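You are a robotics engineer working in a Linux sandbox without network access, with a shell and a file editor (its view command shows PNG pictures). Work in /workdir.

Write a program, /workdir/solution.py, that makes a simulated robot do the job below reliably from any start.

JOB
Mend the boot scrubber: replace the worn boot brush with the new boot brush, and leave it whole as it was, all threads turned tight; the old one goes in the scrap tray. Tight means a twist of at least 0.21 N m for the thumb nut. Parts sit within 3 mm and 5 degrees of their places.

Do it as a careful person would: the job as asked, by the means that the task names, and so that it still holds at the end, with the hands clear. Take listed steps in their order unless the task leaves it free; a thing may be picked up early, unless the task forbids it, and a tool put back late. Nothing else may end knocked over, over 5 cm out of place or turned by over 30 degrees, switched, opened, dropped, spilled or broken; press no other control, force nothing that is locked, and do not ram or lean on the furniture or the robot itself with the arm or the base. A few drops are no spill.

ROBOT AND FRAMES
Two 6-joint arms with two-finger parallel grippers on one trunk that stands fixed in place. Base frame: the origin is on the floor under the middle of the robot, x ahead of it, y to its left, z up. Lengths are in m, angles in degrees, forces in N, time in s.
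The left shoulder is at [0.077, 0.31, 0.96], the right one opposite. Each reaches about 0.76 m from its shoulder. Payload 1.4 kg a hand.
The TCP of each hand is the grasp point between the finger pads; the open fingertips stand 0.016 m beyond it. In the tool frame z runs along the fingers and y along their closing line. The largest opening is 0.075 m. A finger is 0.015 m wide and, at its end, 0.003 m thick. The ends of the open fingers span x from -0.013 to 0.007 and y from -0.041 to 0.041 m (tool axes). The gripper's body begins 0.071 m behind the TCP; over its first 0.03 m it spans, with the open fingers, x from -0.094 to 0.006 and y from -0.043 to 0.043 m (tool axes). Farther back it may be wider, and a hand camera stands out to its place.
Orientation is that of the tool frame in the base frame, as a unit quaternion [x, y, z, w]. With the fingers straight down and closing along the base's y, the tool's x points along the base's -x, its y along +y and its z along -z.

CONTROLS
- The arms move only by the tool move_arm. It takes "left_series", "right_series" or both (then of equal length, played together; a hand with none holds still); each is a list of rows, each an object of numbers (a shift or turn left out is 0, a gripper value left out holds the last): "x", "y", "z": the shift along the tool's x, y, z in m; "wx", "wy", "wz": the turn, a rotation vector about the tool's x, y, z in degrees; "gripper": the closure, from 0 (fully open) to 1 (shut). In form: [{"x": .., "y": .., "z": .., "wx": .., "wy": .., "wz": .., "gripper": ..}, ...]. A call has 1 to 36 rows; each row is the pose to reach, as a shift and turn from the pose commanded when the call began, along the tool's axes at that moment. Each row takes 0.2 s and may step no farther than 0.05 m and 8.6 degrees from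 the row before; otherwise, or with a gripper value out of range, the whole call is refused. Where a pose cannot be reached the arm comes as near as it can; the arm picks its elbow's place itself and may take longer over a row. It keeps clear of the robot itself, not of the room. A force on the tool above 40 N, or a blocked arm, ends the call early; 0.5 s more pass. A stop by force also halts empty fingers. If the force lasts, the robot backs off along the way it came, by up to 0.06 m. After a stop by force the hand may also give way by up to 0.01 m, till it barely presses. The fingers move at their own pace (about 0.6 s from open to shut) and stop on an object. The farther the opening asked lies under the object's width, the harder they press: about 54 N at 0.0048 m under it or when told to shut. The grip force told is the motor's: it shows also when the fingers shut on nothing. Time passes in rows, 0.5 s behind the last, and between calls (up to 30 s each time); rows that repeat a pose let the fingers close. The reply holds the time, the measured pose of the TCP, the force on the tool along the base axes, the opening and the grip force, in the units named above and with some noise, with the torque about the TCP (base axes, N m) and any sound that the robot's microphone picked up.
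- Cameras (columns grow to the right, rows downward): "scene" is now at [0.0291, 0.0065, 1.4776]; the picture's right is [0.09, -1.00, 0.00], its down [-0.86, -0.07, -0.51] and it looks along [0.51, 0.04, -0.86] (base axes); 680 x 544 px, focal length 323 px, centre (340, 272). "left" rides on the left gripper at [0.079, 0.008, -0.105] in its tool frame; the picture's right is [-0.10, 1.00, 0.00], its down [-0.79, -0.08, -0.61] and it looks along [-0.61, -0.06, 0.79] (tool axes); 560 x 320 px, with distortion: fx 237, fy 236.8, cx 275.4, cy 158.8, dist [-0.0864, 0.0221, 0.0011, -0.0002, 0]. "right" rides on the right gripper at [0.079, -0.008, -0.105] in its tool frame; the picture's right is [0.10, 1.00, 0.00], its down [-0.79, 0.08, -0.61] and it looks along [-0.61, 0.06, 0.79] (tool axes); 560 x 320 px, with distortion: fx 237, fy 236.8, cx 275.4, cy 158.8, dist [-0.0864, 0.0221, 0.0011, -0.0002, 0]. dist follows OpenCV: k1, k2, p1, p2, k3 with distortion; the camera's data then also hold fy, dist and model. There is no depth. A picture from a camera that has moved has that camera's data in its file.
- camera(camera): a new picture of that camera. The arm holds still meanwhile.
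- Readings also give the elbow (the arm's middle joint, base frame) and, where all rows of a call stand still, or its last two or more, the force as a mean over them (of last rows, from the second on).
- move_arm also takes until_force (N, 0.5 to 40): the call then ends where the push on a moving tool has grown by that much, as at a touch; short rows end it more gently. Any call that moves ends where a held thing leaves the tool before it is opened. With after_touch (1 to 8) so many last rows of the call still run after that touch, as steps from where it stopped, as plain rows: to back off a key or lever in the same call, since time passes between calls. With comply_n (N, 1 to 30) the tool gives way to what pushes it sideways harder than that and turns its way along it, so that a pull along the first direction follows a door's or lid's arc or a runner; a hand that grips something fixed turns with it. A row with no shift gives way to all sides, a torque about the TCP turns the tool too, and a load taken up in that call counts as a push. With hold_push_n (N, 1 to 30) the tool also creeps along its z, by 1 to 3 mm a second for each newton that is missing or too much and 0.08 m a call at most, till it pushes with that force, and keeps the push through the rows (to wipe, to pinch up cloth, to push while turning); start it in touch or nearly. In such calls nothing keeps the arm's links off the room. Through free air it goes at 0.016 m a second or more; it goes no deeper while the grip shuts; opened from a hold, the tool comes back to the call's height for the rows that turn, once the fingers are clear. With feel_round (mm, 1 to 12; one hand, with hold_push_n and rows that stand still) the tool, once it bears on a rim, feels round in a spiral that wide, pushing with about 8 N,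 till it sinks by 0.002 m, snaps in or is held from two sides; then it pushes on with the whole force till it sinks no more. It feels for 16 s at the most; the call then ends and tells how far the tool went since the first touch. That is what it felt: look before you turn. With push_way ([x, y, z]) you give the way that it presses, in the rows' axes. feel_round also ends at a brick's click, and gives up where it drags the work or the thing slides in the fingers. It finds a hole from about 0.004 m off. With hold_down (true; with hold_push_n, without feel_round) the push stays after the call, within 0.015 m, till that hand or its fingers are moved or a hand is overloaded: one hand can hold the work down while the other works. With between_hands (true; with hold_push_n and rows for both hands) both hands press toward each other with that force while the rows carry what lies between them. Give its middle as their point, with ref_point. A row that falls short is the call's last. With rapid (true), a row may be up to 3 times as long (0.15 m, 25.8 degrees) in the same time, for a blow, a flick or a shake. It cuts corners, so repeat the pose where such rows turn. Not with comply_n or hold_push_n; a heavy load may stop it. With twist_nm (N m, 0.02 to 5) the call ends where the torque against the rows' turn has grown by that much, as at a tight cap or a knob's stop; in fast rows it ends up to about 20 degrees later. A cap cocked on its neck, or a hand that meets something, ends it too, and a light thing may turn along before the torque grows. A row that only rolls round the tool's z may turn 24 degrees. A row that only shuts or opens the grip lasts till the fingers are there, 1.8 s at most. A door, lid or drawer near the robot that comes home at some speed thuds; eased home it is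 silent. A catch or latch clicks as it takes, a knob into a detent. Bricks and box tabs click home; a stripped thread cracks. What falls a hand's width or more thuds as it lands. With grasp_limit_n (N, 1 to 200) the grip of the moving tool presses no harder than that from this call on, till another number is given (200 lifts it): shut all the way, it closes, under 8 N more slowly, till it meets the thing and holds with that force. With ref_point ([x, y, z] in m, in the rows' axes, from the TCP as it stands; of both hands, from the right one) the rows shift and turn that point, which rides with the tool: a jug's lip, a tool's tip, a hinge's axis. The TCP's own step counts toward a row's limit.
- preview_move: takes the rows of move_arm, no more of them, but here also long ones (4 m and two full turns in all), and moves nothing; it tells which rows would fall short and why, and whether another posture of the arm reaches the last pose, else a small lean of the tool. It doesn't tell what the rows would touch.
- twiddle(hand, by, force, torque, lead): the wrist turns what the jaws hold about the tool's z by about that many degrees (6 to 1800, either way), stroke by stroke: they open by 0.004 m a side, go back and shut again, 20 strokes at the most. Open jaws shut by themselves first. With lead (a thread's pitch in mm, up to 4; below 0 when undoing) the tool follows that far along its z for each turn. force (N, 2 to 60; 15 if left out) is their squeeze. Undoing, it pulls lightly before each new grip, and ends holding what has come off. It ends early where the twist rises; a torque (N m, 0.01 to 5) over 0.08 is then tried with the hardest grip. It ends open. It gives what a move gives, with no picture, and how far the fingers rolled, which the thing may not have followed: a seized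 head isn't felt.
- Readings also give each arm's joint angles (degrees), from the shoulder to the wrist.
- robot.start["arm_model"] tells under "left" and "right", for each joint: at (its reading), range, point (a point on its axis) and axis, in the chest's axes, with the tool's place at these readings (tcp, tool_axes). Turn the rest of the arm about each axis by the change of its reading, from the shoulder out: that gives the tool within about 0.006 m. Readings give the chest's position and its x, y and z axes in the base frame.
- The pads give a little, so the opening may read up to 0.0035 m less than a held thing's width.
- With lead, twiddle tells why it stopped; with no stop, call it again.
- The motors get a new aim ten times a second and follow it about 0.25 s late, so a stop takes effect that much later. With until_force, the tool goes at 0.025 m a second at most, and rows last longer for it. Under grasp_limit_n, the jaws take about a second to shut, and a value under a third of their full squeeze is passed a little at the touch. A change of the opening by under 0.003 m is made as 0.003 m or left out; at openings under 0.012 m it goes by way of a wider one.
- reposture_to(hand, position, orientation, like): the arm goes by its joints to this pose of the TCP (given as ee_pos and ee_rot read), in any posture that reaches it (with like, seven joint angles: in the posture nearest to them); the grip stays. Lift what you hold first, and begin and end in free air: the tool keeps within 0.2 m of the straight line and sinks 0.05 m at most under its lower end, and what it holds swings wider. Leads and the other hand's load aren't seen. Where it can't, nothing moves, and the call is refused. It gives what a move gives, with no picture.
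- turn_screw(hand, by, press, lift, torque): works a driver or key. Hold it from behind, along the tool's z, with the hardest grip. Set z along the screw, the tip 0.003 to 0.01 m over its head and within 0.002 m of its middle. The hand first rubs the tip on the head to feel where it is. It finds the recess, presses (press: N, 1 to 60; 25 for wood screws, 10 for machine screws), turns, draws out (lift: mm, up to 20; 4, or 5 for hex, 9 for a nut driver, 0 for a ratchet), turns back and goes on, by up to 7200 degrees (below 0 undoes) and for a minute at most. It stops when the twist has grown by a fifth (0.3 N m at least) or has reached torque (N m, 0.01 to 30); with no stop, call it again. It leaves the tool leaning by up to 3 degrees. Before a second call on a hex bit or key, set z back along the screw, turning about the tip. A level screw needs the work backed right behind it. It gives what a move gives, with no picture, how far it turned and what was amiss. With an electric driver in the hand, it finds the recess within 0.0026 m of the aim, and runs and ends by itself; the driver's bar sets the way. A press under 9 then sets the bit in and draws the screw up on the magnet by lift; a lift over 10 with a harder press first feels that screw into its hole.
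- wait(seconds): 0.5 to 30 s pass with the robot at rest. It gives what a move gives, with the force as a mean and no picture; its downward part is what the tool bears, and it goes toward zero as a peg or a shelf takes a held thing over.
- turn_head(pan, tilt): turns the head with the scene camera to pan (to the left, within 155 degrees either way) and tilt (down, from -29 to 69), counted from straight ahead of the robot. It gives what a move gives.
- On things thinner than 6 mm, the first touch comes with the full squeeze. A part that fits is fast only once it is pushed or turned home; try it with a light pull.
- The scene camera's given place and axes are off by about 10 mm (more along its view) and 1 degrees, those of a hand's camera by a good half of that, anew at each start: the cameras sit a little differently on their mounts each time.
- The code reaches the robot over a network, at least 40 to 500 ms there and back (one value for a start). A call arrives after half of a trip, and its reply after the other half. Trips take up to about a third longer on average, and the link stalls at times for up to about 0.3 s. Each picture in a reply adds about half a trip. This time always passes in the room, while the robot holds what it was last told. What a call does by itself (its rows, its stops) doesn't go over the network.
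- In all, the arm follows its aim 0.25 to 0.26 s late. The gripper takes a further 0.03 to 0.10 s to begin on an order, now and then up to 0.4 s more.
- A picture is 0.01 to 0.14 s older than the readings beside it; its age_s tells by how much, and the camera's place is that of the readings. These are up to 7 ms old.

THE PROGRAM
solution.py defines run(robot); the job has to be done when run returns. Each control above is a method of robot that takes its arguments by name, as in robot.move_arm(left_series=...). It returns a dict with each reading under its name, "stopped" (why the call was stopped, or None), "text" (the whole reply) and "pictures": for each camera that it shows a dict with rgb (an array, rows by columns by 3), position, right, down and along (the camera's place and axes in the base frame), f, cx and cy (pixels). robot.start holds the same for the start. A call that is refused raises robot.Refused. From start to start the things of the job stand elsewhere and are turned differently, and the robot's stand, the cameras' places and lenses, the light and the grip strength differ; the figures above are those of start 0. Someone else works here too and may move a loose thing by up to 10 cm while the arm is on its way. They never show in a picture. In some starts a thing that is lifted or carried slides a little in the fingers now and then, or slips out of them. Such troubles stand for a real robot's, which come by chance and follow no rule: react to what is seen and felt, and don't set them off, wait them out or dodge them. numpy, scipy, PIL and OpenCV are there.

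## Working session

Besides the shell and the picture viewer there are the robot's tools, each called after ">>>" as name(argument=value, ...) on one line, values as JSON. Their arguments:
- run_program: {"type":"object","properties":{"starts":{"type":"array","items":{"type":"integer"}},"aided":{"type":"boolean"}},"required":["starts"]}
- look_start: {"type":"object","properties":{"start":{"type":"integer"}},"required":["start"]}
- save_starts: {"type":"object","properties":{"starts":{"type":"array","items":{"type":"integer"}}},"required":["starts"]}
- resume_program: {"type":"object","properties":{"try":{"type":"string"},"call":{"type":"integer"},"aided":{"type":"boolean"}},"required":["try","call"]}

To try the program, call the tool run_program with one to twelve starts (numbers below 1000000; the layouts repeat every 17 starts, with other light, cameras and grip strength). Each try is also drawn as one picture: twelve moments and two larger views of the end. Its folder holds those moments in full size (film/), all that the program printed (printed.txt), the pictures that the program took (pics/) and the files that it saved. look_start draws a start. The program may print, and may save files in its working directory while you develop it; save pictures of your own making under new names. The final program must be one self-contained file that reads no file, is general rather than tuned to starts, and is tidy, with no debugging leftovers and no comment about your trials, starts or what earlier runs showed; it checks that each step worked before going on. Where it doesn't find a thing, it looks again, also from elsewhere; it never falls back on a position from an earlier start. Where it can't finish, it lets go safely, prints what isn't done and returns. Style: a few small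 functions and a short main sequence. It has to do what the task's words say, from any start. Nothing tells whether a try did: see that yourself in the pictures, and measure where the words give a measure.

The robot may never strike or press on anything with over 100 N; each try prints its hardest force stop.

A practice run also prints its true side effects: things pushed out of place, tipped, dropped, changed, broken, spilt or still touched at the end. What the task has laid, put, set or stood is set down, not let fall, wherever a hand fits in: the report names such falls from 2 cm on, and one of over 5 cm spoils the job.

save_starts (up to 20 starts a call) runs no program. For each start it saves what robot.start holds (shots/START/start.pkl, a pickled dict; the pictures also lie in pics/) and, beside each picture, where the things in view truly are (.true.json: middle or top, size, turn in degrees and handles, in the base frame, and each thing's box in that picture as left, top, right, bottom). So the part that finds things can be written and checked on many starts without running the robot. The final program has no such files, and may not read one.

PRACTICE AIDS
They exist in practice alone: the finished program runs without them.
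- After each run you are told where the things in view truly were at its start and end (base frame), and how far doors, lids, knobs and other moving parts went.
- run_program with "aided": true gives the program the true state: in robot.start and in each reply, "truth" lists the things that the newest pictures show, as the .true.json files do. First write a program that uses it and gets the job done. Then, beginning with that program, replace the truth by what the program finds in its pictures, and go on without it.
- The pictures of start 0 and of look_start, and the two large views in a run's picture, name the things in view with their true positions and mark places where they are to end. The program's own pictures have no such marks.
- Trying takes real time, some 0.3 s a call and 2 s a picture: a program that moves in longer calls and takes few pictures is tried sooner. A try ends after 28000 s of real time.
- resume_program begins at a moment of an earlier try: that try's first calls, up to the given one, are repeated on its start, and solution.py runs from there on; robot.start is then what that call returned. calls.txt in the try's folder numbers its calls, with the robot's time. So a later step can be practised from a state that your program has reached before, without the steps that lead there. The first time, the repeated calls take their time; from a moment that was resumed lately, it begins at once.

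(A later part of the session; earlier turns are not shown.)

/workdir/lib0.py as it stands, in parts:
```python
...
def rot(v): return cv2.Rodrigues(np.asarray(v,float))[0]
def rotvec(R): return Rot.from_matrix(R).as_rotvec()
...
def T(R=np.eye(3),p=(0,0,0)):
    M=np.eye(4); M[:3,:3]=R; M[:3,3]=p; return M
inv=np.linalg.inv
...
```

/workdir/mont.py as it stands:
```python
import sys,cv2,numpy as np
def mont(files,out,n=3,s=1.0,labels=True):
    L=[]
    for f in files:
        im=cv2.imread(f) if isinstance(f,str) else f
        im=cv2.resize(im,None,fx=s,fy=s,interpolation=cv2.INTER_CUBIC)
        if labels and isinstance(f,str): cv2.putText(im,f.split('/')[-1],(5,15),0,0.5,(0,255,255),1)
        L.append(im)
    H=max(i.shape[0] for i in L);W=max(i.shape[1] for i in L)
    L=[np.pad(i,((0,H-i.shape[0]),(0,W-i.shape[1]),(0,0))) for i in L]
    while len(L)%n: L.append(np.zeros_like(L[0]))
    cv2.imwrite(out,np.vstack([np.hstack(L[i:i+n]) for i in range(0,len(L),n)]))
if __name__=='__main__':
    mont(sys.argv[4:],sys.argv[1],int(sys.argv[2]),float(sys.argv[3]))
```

View /workdir/tmp/m.png

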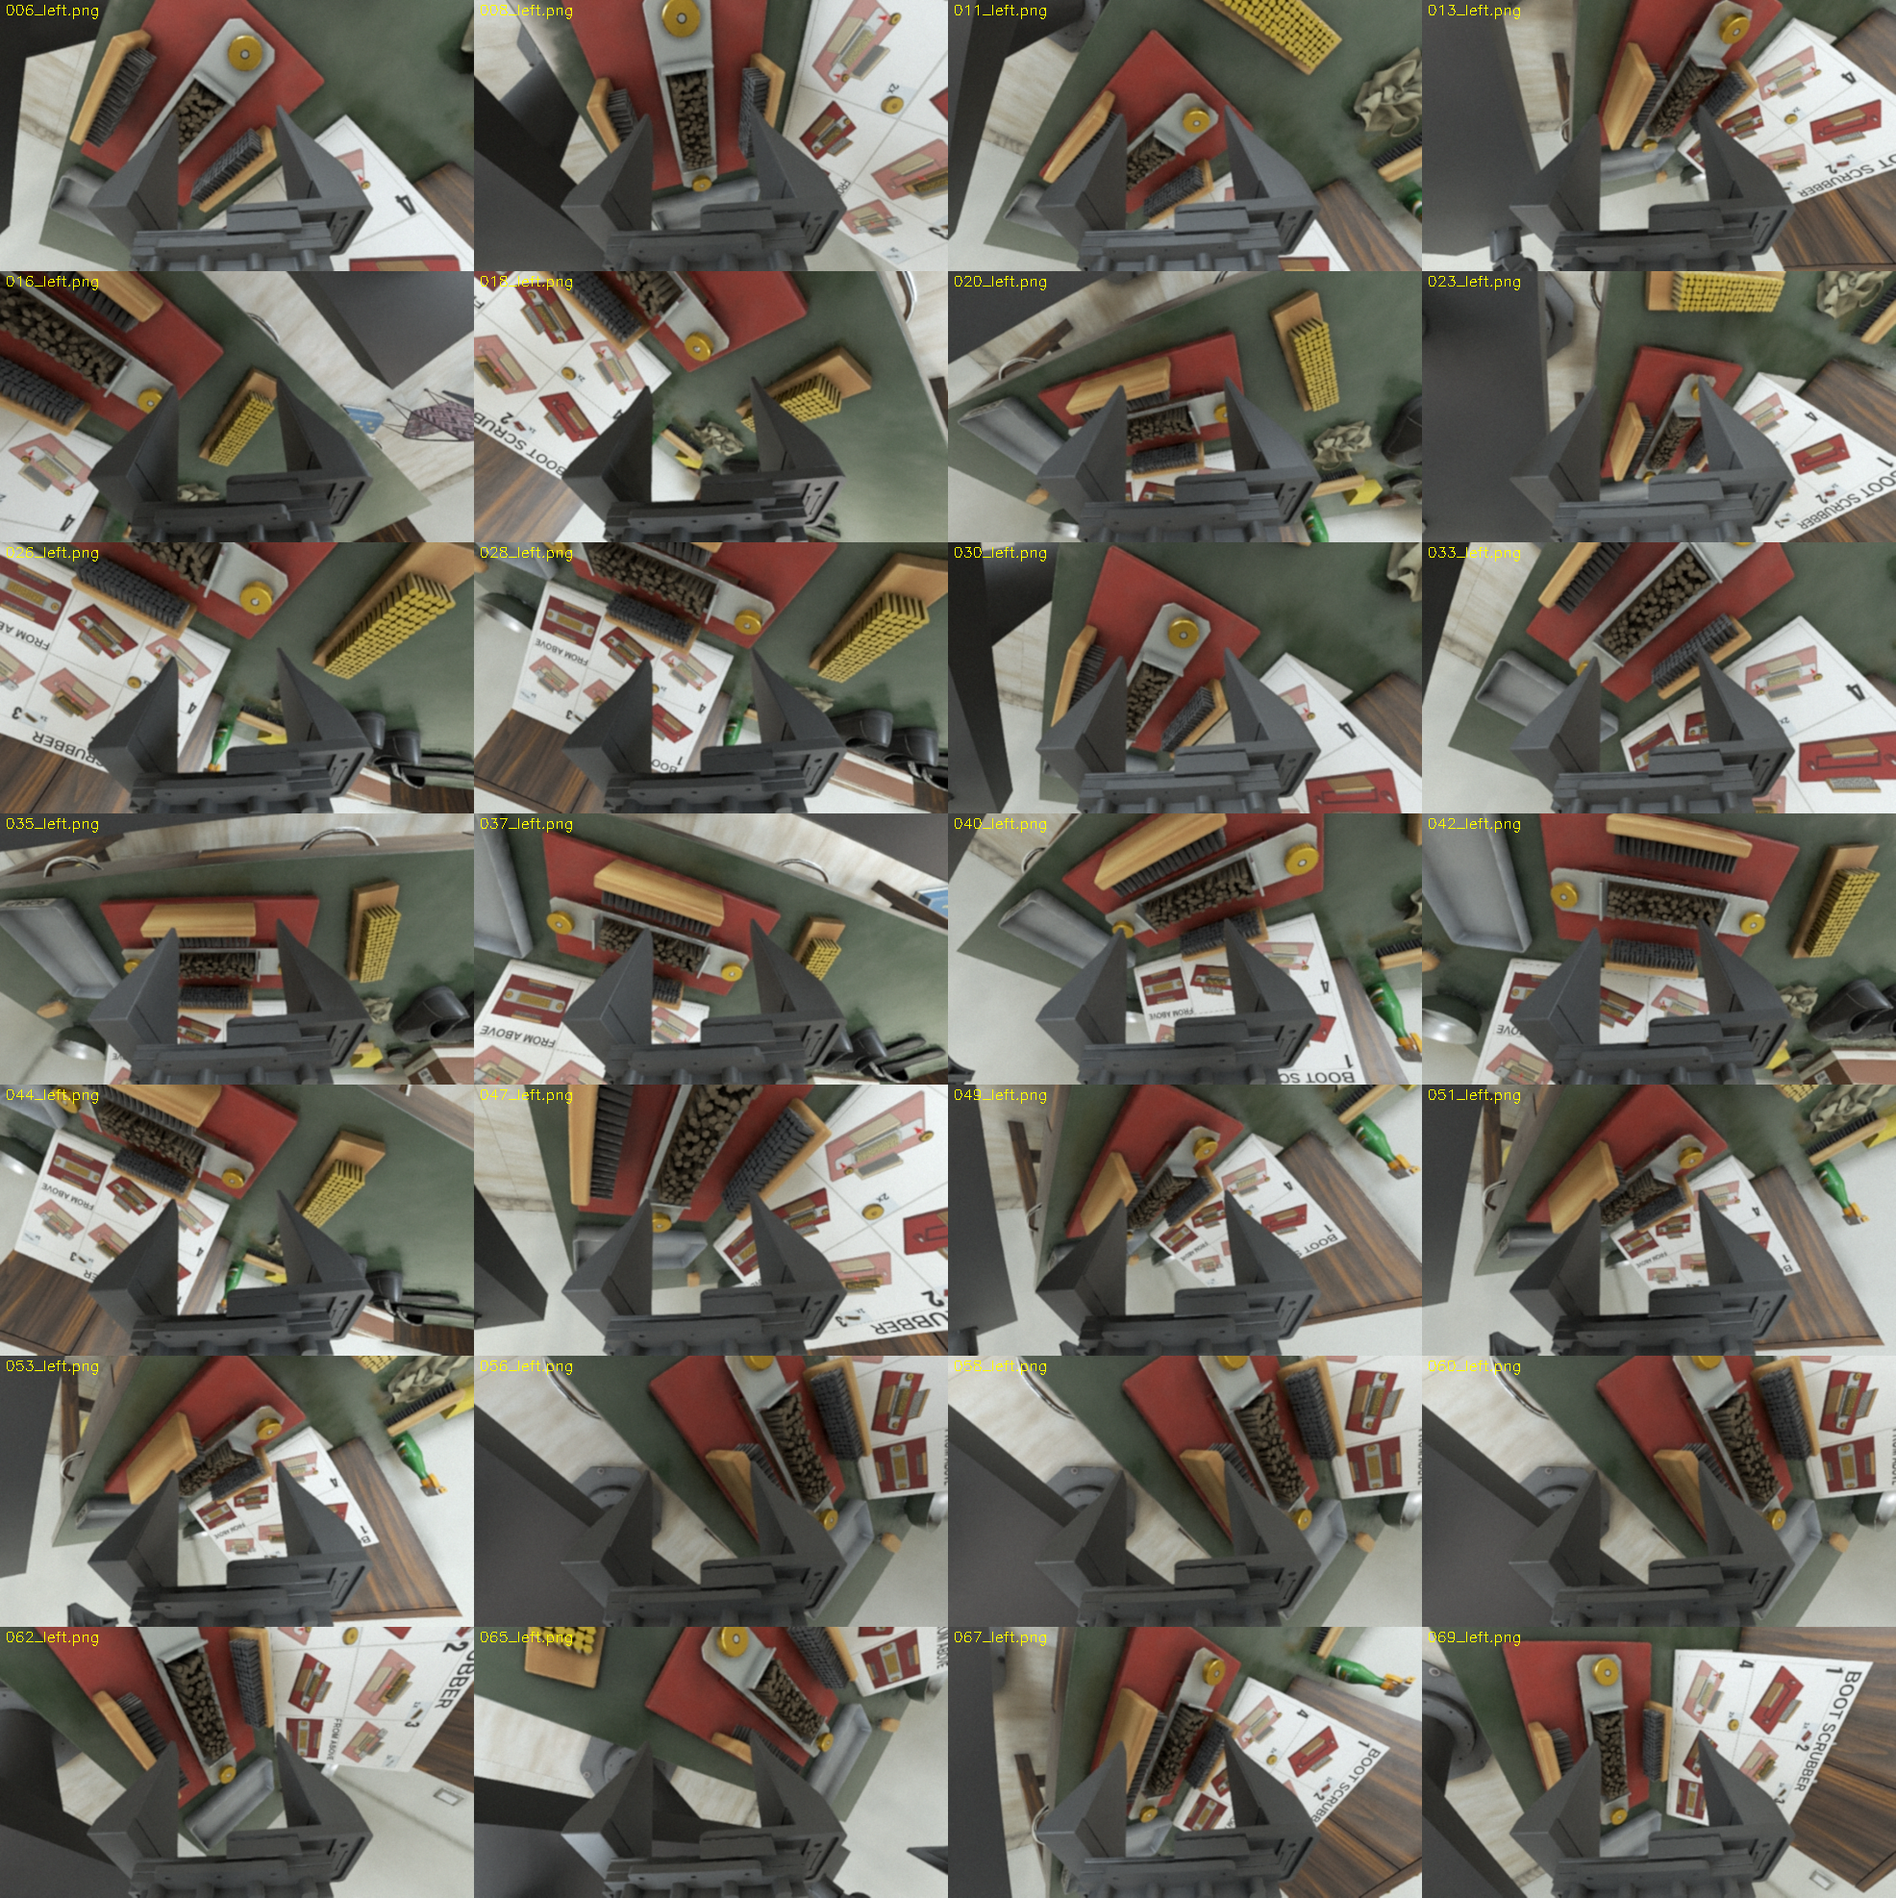

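```bash
cd /workdir; python3 -c "
import pickle,numpy as np
D=pickle.load(open('runs/003_start10/log.pkl','rb'))
base=set(D['log'][0]['r'].keys())
for i,e in enumerate(D['log']):
    if 'r' not in e: continue
    ex=[l for l in e['r']['text'].split('\n') if not l.startswith(('left_','right_','time','chest','head','left joints','right joints'))]
    if ex: print(i,ex,set(e['r'])-base,np.round(np.degrees(e['qc'])),np.round(e['C'][:3,3],3))
print(D['log'][5]['pic']['f'],D['log'][5]['pic']['dist'])
"; sed -n 65,95p runs/003_start10/printed.txt | sed 's/ None//; s/  */ /g'
```

```text
22 ["left hand out of reach, approached as far as the arm can: row 3 (row 3: the arm would meet the robot's body; short by 0.008 m and 7.0 degrees)"] {'left hand out of reach, approached as far as the arm can'} [ 29. -27. 136.  45.  87.  25.] [0.24  0.168 0.94 ]
23 ["left hand out of reach, approached as far as the arm can: row 1 (row 1: the arm would meet the robot's body; short by 0.015 m and 6.0 degrees)"] {'left hand out of reach, approached as far as the arm can'} [ 12.  -9. 119.  57.  88.  37.] [0.298 0.218 0.953]
24 ["left hand out of reach, approached as far as the arm can: row 12 (row 12: the arm would meet the robot's body; short by 0.005 m and 4.0 degrees)"] {'left hand out of reach, approached as far as the arm can'} [ 36.  19.  97.  68.  90. -32.] [0.313 0.146 0.916]
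25 ["left hand out of reach, approached as far as the arm can: row 1 (row 1: the arm would meet the robot's body; short by 0.012 m and 7.0 degrees)"] {'left hand out of reach, approached as far as the arm can'} [ 40.  -3. 120.  55.  89.  23.] [0.232 0.13  0.919]
26 ["left hand out of reach, approached as far as the arm can: row 1 (row 1: the arm would meet the robot's body; short by 0.011 m and 6.0 degrees)"] {'left hand out of reach, approached as far as the arm can'} [ 43.   6. 109.  53.  90.  -5.] [0.282 0.098 0.928]
237.0 [-0.0864  0.0221  0.0011 -0.0002  0.    ]
right dq [ 86.7 24.1 -8.3 -54.2 0.1 26.4] res [ 0.25 0.13 0.08 -0.77 -0.04 0.02] [-1.1 3. -0.4] [-0.5, 0.6, 0.1]
right dq [-14.9 -21.6 14. 27.3 -2.1 43.8] res [-0.32 -0.84 0.9 0.42 -0.27 0.6 ] [-3.9 -4.3 -0.2] [0.8, 0.8, -0.6]
right dq [-7.3 10.5 -6.7 12.1 1.8 3.3] res [-0.2 1.31 -1.27 0.53 0.21 0.51] [ 3.8 1.2 -0.9] [-2.0, -2.7, -3.1]
right dq [ 25. -21.3 25.9 -35.2 4.3 -87.9] res [ 0.62 -0.55 0.73 -0.87 0.55 -0.21] [-1.5 0.7 0.3] [2.0, 3.5, 0.7]
right dq [-16. 57.7 -85.6 50.8 -4. 38.9] res [-0.59 0.81 -0.68 0.25 -0.45 0.36] [ 2.9 -1.2 -3.2] [-7.3, -8.4, -3.3]
right dq [ 18.5 -40. 63.8 -48.2 3.9 -60. ] res [ 0.18 -1.14 0.86 -0.37 0.04 -0.6 ] [-1.8 -1.3 4.3] [3.1, 3.8, 2.5]
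right dq [-17.1 -8.2 6. 11. -5. 77.1] res [-0.4 -0.53 0.65 0.45 -0.36 0.6 ] [-2.1 -4.1 -0.9] [1.6, 2.4, 0.6]
right dq [ 12.7 31.4 -38.6 36.8 1.3 12.5] res [ 0.29 0.66 -0.59 0.11 -0. 0.19] [-0.9 2.5 -1.8] [-3.6, -6.9, -2.6]
right dq [-18.4 -9.7 17.2 -10.7 -0.2 34.3] res [-0.31 -0.68 0.16 -0.14 -0.07 0.47] [ 1.5 -0.2 3.4] [4.6, 3.6, 1.1]
right dq [-5.5 -4.3 3.7 -6.6 -0.8 -1.4] res [-0.32 -0.59 0.3 -0.42 -0.29 -0.54] [ 1. -0.7 2.4] [2.7, 3.5, 0.5]
right dq [ 14.7 -14. 22.5 -40.1 -2.3 -24.8] res [ 0.16 -0.83 1. -1.08 -0.43 -0.87] [-1.9 0.1 1.6] [3.6, 3.2, 0.2]
right dq [ 8. 12.3 -25.4 36.9 4.5 -80.2] res [ 0.39 0.72 -0.95 0.66 0.29 -0.59] [-0.3 2.1 0.2] [-1.9, -3.5, -2.2]
right dq [-17.5 8.5 -5.9 6.2 -1.8 76.3] res [-0.41 0.85 -0.71 0.21 -0.28 0.46] [ 2.3 0.4 -2.2] [-0.7, -1.0, -0.6]
right dq [ 21. -9.9 14.2 -9.7 0.6 -39.7] res [ 0.24 -0.98 0.71 -0.19 0.15 -0.63] [-1.8 -1.6 2.3] [2.9, 4.0, 0.7]
right dq [-16.4 28.8 -40.6 3.6 -1.6 54.6] res [-0.22 0.33 0.11 -0.29 -0.35 0.7 ] [ 0.8 -0.1 -2.6] [-7.1, -6.1, -2.0]
right dq [ -0.6 -54.4 78.4 -47. -3.7 -6. ] res [ 0.03 -0.33 0.47 -0.5 -0.34 -0.57] [-1.3 0.2 0.4] [3.6, 2.4, 1.4]
right dq [ -9.2 37.8 -61.6 68.2 5.2 20.7] res [-0.47 0.95 -1.09 0.46 0.01 0.08] [ 4.3 -0.7 -0.8] [-5.2, -3.1, -2.6]
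right dq [ 21.7 11.6 -9. -19.5 -1. -30.2] res [ 0.23 0.66 -0.39 -0.87 -0.3 -0.44] [ 0.4 4.7 -2.7] [-5.3, -6.9, -1.1]
right dq [ 4.7 -0.5 0.3 7.3 1.1 -49.6] res [ 0.21 0.38 -0.13 0.01 0.29 -0.65] [-0.1 0.7 -1.8] [-0.8, -3.3, -1.0]
right dq [ -7. -25.7 32.9 -10. -1.3 61.6] res [-0.31 -0.95 0.71 -0.55 -0.25 0.34] [ 0.1 -1.1 2.2] [1.9, 4.0, 1.4]
right dq [ 7.7 -6. 15.9 -33.3 0.1 -31.9] res [ 0.27 -0.36 0.06 -0.38 0.09 -0.6 ] [-1. 1.7 2.5] [3.0, 4.5, 0.9]
right dq [-12.2 5.1 -2. -12.7 4.5 -52.5] res [-0.4 0.66 -0.28 -1.18 0.31 -0.53] [6. 1.5 0.4] [-2.8, -3.7, -0.6]
right dq [ 13.8 38.7 -78.5 76.2 -3.9 62.6] res [ 0.17 0.4 0.26 -0.39 -0.26 0.25] [-1.8 2.1 -4.3] [-4.5, -8.6, -3.5]
right dq [-17.9 -22.6 50.7 -59.9 -2.7 29.8] res [-0.56 -1.26 1.28 -0.99 -0.5 0.06] [ 1.2 -3.1 5.2] [4.1, 4.4, 0.0]
right dq [ 8.4 -13.6 10.3 28.3 1.4 8.6] res [ 0.47 -0.8 0.99 0.23 0.27 0.44] [-4.8 -3.1 -0.4] [3.3, 3.6, 1.5]
right dq [-12.5 7.3 -14.3 9.7 2.2 -83.1] res [-0.4 0.38 0.06 -0.21 0.21 -0.42] [ 2.6 -1.8 -2. ] [-4.3, -2.0, -1.2]
right dq [ -6.5 -43.3 54. -40.7 -6.4 64.2] res [-0.08 -0.89 0.86 -0.57 -0.12 0.47] [-1.4 -0.8 -0.2] [0.6, 1.3, 0.3]
right dq [ 17.7 52.1 -61.6 30.8 5.4 -30.6] res [ 0.08 0.66 -0.47 0.26 0.13 -0.75] [ 0.5 0.3 -2.7] [-3.4, -5.1, -2.2]
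right dq [ 0. -0.5 0. 0. 0. 0. ] res [-0.02 0.16 0.23 -0.14 0.13 -0.75] [ 0.5 -1.1 -2.3] [-3.3, -4.7, -2.3]
right dq [ 0. -0.5 0. 0. 0. 0. ] res [-0.02 -0.24 0.23 -0.24 0.03 -0.65] [ 0.4 -0.6 1.1] [-0.6, -0.1, -1.0]
right dq [ 0. -0.5 0. 0. 0. 0. ] res [ 0.08 -0.74 0.23 -0.34 0.13 -0.55] [0.6 0.3 4.8] [0.4, 0.4, -0.9]
```

```bash
cd /workdir; cat > vis0.py <<'EOF'
from lib0 import *
from scipy.spatial import ConvexHull
from scipy.ndimage import map_coordinates
COL=dict(red=(160,62,56),wood=(210,160,98),brass=(160,125,30),steel=(150,150,143),black=(55,54,54),bench=(82,90,74),
         mud=(70,58,45),yellow=(195,165,60),hand=(85,85,87),tray=(135,137,140))
MIX=np.array([[1,-1,0],[0,1,-1],[.1,.2,.1]])
class Part:
    def __init__(s,pts,col,use=True):
        pts=np.array(pts,float); H=ConvexHull(pts); s.pts=pts; s.eq=np.unique(H.equations.round(7),axis=0)
        s.col=MIX@COL[col]; s.use=use; s.name=col
def box(u0,u1,v0,v1,z0,z1,b=0):
    c=np.array([u0+u1,v0+v1,z0+z1])/2; h=np.abs([u1-u0,v1-v0,z1-z0])/2
    S=np.array([[i,j,k] for i in(-1,1) for j in(-1,1) for k in(-1,1)])
    if b==0: return c+S*h
    D=[[1,0,0],[0,1,0],[0,0,1],[.707,.707,0],[.707,0,.707],[0,.707,.707]]
    return np.vstack([c+S*(h-b+b*np.array(d)) for d in D])
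def disc(u,v,rz,n=32):
    a=np.arange(n)*2*np.pi/n
    return np.vstack([np.c_[u+r*np.cos(a),v+r*np.sin(a),np.full(n,z)] for r,z in rz])
def prism(xy,z0,z1): return [[x,y,z] for x,y in xy for z in(z0,z1)]
def tr(M,P): return P@M[:3,:3].T+M[:3,3]
class View:
    def __init__(s,pic,gain=(1,1,1)):
        s.pic=pic; s.rgb=pic['rgb']; s.f=np.array([pic['f'],pic.get('fy',pic['f'])]); s.c=np.array([pic['cx'],pic['cy']])
        s.d=np.array(pic.get('dist',np.zeros(5)),float)
        s.pose=T(Rot.from_matrix(np.array([pic['right'],pic['down'],pic['along']]).T).as_matrix(),pic['position'])
        s.feat=cv2.GaussianBlur((s.rgb*np.array(gain)@MIX.T).astype(np.float32),(0,0),0.6); s.h,s.w=s.rgb.shape[:2]
    def px(s,P):
        z=np.maximum(P[...,2],1e-3); x=P[...,0]/z; y=P[...,1]/z; r=np.minimum(x*x+y*y,4); k1,k2,p1,p2,k3=s.d
        g=1+r*(k1+r*(k2+r*k3))
        return np.stack([x*g+2*p1*x*y+p2*(r+2*x*x),y*g+p1*(r+2*y*y)+2*p2*x*y],-1)*s.f+s.c
    def rays(s,uv):
        K=np.array([[s.f[0],0,s.c[0]],[0,s.f[1],s.c[1]],[0,0,1]])
        n=cv2.undistortPointsIter(np.array(uv,float).reshape(-1,1,2),K,s.d,None,None,(3,20,1e-9)).reshape(-1,2)
        return np.c_[n,np.ones(len(n))]
def hit(part,M,D):
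    """entry depth of rays D (camera frame, from origin) into part with pose M; inf if missed"""
    n=part.eq[:,:3]@M[:3,:3].T; o=part.eq[:,3]-n@M[:3,3]; a=D@n.T
    with np.errstate(divide='ignore',invalid='ignore'): t=-o/a
    t0=np.where(a<0,t,-np.inf).max(1); t1=np.where(a>0,t,np.inf).min(1)
    return np.where((t0<t1)&(t1>0),t0,np.inf)
def outline(view,part,M,step=5):
    P=tr(M,part.pts)
    if P[:,2].max()<0.02: return None
    n=part.eq[:,:3]@M[:3,:3].T
    # look at the part from its own direction so that points behind the camera do no harm
    c=P.mean(0); c/=np.linalg.norm(c); a=np.cross(c,[0.3,0.7,0.1]); a/=np.linalg.norm(a); b=np.cross(c,a)
    w=P@c
    if w.min()<1e-3:
        o=part.eq[:,3]-n@M[:3,3]; c=-n[np.argmax(o)]; a=np.cross(c,[0.3,0.7,0.1]); a/=np.linalg.norm(a); b=np.cross(c,a); w=P@c
        if w.min()<=0: return None
    idx=cv2.convexHull((np.c_[P@a,P@b]/w[:,None]*1000).astype(np.float32),returnPoints=False)[:,0]
    i,j=idx,np.roll(idx,-1)
    L=np.linalg.norm(np.cross(P[i],P[j]),axis=1)/np.linalg.norm(P[i],axis=1)/np.linalg.norm(P[j],axis=1)*view.f[0]
    cum=np.r_[0,np.cumsum(L)]; s=np.arange(step/2,cum[-1],step)
    k=np.searchsorted(cum,s)-1; t=(s-cum[k])/L[k]
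    N=np.cross(P[i[k]],P[j[k]]); N/=np.linalg.norm(N,axis=1)[:,None]; N*=-np.sign(N@P.mean(0))[:,None]
    return i[k],j[k],t,N
def samples(view,scene,which,step=5,gap=2.5):
    """scene: list of (part, M). which: indices to sample"""
    out=[]
    for w in which:
        part,M=scene[w]
        o=outline(view,part,M,step) if part.use else None
        if o is None: continue
        i,j,t,N=o; X=part.pts[i]*(1-t[:,None])+part.pts[j]*t[:,None]
        out.append(np.c_[X,tr(M,X),N,np.full(len(t),w),i,j,t])
    A=np.vstack(out); P=A[:,3:6]; uv=view.px(P)
    ok=(P[:,2]>0.02)&(uv>4).all(1)&(uv<[view.w-5,view.h-5]).all(1)&((P[:,:2]**2).sum(1)<3*P[:,2]**2)
    A=A[ok]; P=A[:,3:6]; N=A[:,6:9]; own=A[:,9].astype(int); d=np.linalg.norm(P,axis=1); D=P/d[:,None]
    e=gap/view.f[0]
    Hi=np.array([hit(p,M,D-e*N) for p,M in scene]); Ho=np.array([hit(p,M,D+e*N) for p,M in scene])
    ii=Hi.argmin(0); oo=Ho.argmin(0); od=Ho.min(0)
    cols=np.array([p.col for p,_ in scene]); cout=np.where(np.isfinite(od)[:,None],cols[oo],MIX@COL['bench'])
    dc=cols[own]-cout
    ok=(ii==own)&np.isfinite(Hi.min(0))&(od>d-0.004)&(np.linalg.norm(dc,axis=1)>20)
    A=A[ok]; P=P[ok]; n=view.px(P+N[ok]*1e-4)-view.px(P)
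    tg=view.px(P+np.cross(N[ok],D[ok])*1e-4)-view.px(P); nn=np.c_[tg[:,1],-tg[:,0]]; nn/=np.linalg.norm(nn,axis=1)[:,None]; nn*=np.sign((nn*n).sum(1))[:,None]
    return dict(X=A[:,:3],uv=view.px(P),n=nn,dc=dc[ok],own=own[ok],i=A[:,10].astype(int),j=A[:,11].astype(int),t=A[:,12])
def search(view,S,rng):
    k=np.arange(-rng-1,rng+1.01,0.5); n=S['n']; tg=np.c_[-n[:,1],n[:,0]]
    G=(S['uv'][:,None]+k[None,:,None]*n[:,None]).astype(np.float32)
    F=sum(cv2.remap(view.feat,G+(tg[:,None]*o).astype(np.float32),None,cv2.INTER_LINEAR,borderMode=cv2.BORDER_REPLICATE) for o in(-1.5,0,1.5))/3
    g=F[:,:-4]-F[:,4:]; m=np.linalg.norm(S['dc'],axis=1); d=S['dc']/m[:,None]
    a=(g*d[:,None]).sum(2); b=np.sqrt(np.maximum((g*g).sum(2)-a*a,0))
    sc=np.minimum((a-0.5*b)/m[:,None],0.35)
    k=k[2:-2]
    peak=np.zeros_like(a,bool); peak[:,1:-1]=(a[:,1:-1]>=a[:,:-2])&(a[:,1:-1]>a[:,2:])
    sc2=np.where(peak,sc*(1-0.4*(k/rng)**2),-1); j=sc2.argmax(1); r=np.arange(len(j)); j=np.clip(j,1,len(k)-2)
    y0,y1,y2=a[r,j-1],a[r,j],a[r,j+1]
    off=k[j]+0.5*np.clip(0.5*(y0-y2)/np.minimum(y0-2*y1+y2,-1e-6),-1,1)
    w=np.clip((sc2[r,j]-0.06)/0.15,0,1)
    return off,w
def expm(x): return T(rot(x[3:]),x[:3])
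def logm(M): return np.r_[M[:3,3],rotvec(M[:3,:3])]
def fit(view,parts,M,others=(),sig=(0.02,)*3+(0.1,)*3,ranges=(16,10,6,4,3,2.5),step=5):
    M0=M.copy(); W=np.diag(1/np.array(sig)**2)
    for rng in ranges:
        S=samples(view,[(p,M) for p in parts]+list(others),range(len(parts)),step)
        off,w=search(view,S,rng); tgt=S['uv']+off[:,None]*S['n']
        for it in range(4):
            P=tr(M,S['X']); r=((view.px(P)-tgt)*S['n']).sum(1)
            J=np.stack([((view.px(tr(expm(1e-5*e),P))-view.px(P))*S['n']).sum(1)*1e5 for e in np.eye(6)],1)
            c=max(0.6,rng/(2+2*it)); ww=w/(1+(r/c)**2)/(4*c*c)
            M=expm(-np.linalg.solve(J.T@(J*ww[:,None])+W,J.T@(ww*r)+W@logm(M@inv(M0))))@M
    r=((view.px(tr(M,S['X']))-tgt)*S['n']).sum(1)
    S.update(tgt=tgt,w=w,r=r,good=float(np.mean((w>0.2)&(abs(r)<1))),H=J.T@(J*ww[:,None]))
    return M,S
def draw(view,S,s=2):
    im=cv2.resize(view.rgb[:,:,::-1],None,fx=s,fy=s,interpolation=cv2.INTER_CUBIC)
    for k,uv in enumerate(S['uv']):
        ok='r' not in S or (S['w'][k]>0.2 and abs(S['r'][k])<1)
        cv2.circle(im,tuple((((uv+0.5)*s-0.5)*16).astype(int)),16,(0,255,0) if ok else (255,0,255),-1,cv2.LINE_AA,4)
    return im
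EOF
cat > t1.py <<'EOF'
from vis0 import *
from mont import mont
D=pickle.load(open('runs/003_start10/log.pkl','rb')); B=D['B']
E=[e for e in D['log'] if 'pic' in e and e['h']!='scene']
def model(h1=0.016):
    P=[Part(box(-.16,.16,-.1,.1,0,h1,0.0015),'red')]
    c=0.008
    P.append(Part(prism([(a*x,b*y) for x,y in[(.145,.03-c),(.145-c,.03)] for a in(-1,1) for b in(-1,1)],.037,.040),'steel'))
    for s in(-1,1):
        P.append(Part(disc(s*.125,0,[(.015,.045),(.015,.056),(.014,.057)]),'brass'))
        P.append(Part(box(-.07,.07,s*.08,s*.096,h1,.078,0.002),'wood'))
        P.append(Part(box(-.06,.06,s*.055,s*.08,.035,.074),'black',False))
        P.append(Part(box(s*.074,s*.077,-.03,.03,.04,.059),'steel',False))
    P.append(Part(box(-.072,.072,-.022,.022,.037,.058),'mud',False))
    return P
P=model(); ims=[]
for e in [E[k] for k in(0,1,10,13,15,30,33,40)]:
    v=View(e['pic']); M=inv(v.pose)@B
    use=[p for p in P if p.name!='wood']; oth=[]
    for p in P: p.use=p.name in('red','steel','brass') and p.pts[:,2].min()!=0.04
    M,S=fit(v,P,M,ranges=(30,24,16,10,6,4,3))
    Wc=B@inv(M); print(e['h'],S['good'],np.round((Wc[:3,3]-v.pose[:3,3])*1000,1),np.round(np.degrees(rotvec(Wc[:3,:3]@v.pose[:3,:3].T)),2))
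    im=draw(v,S,1.7)
    for p in P:
        if not p.use:
            for uv in v.px(tr(M,p.pts)): cv2.circle(im,tuple((uv*1.7).astype(int)),2,(255,255,0),-1)
    ims.append(im)
mont(ims,'tmp/m.png',2)
EOF
time python3 t1.py
```

```text
left 0.7225130890052356 [8.1 6.5 8.3] [ 1.52  1.   -0.87]
left 0.8410596026490066 [ 7.6 -1.1  8.1] [ 2.57  1.05 -0.57]
left 0.6395348837209303 [ 6.9  5.7 10.7] [ 1.75  1.31 -0.62]
left 0.7861635220125787 [-4.2  8.2  5.6] [ 2.27  1.19 -1.16]
left 0.7954545454545454 [-0.8  7.1  6.2] [ 2.63  1.29 -1.21]
right 0.74 [-9.1  3.6  0.2] [ 0.3  -1.82  2.72]
right 0.8181818181818182 [-4.   5.4  4.1] [-0.21 -2.47  2.03]
right 0.7305699481865285 [-7.8  4.5 -0.9] [ 0.08 -1.87  2.84]
real	0m1.397s
user	0m1.166s
sys	0m0.210s
```

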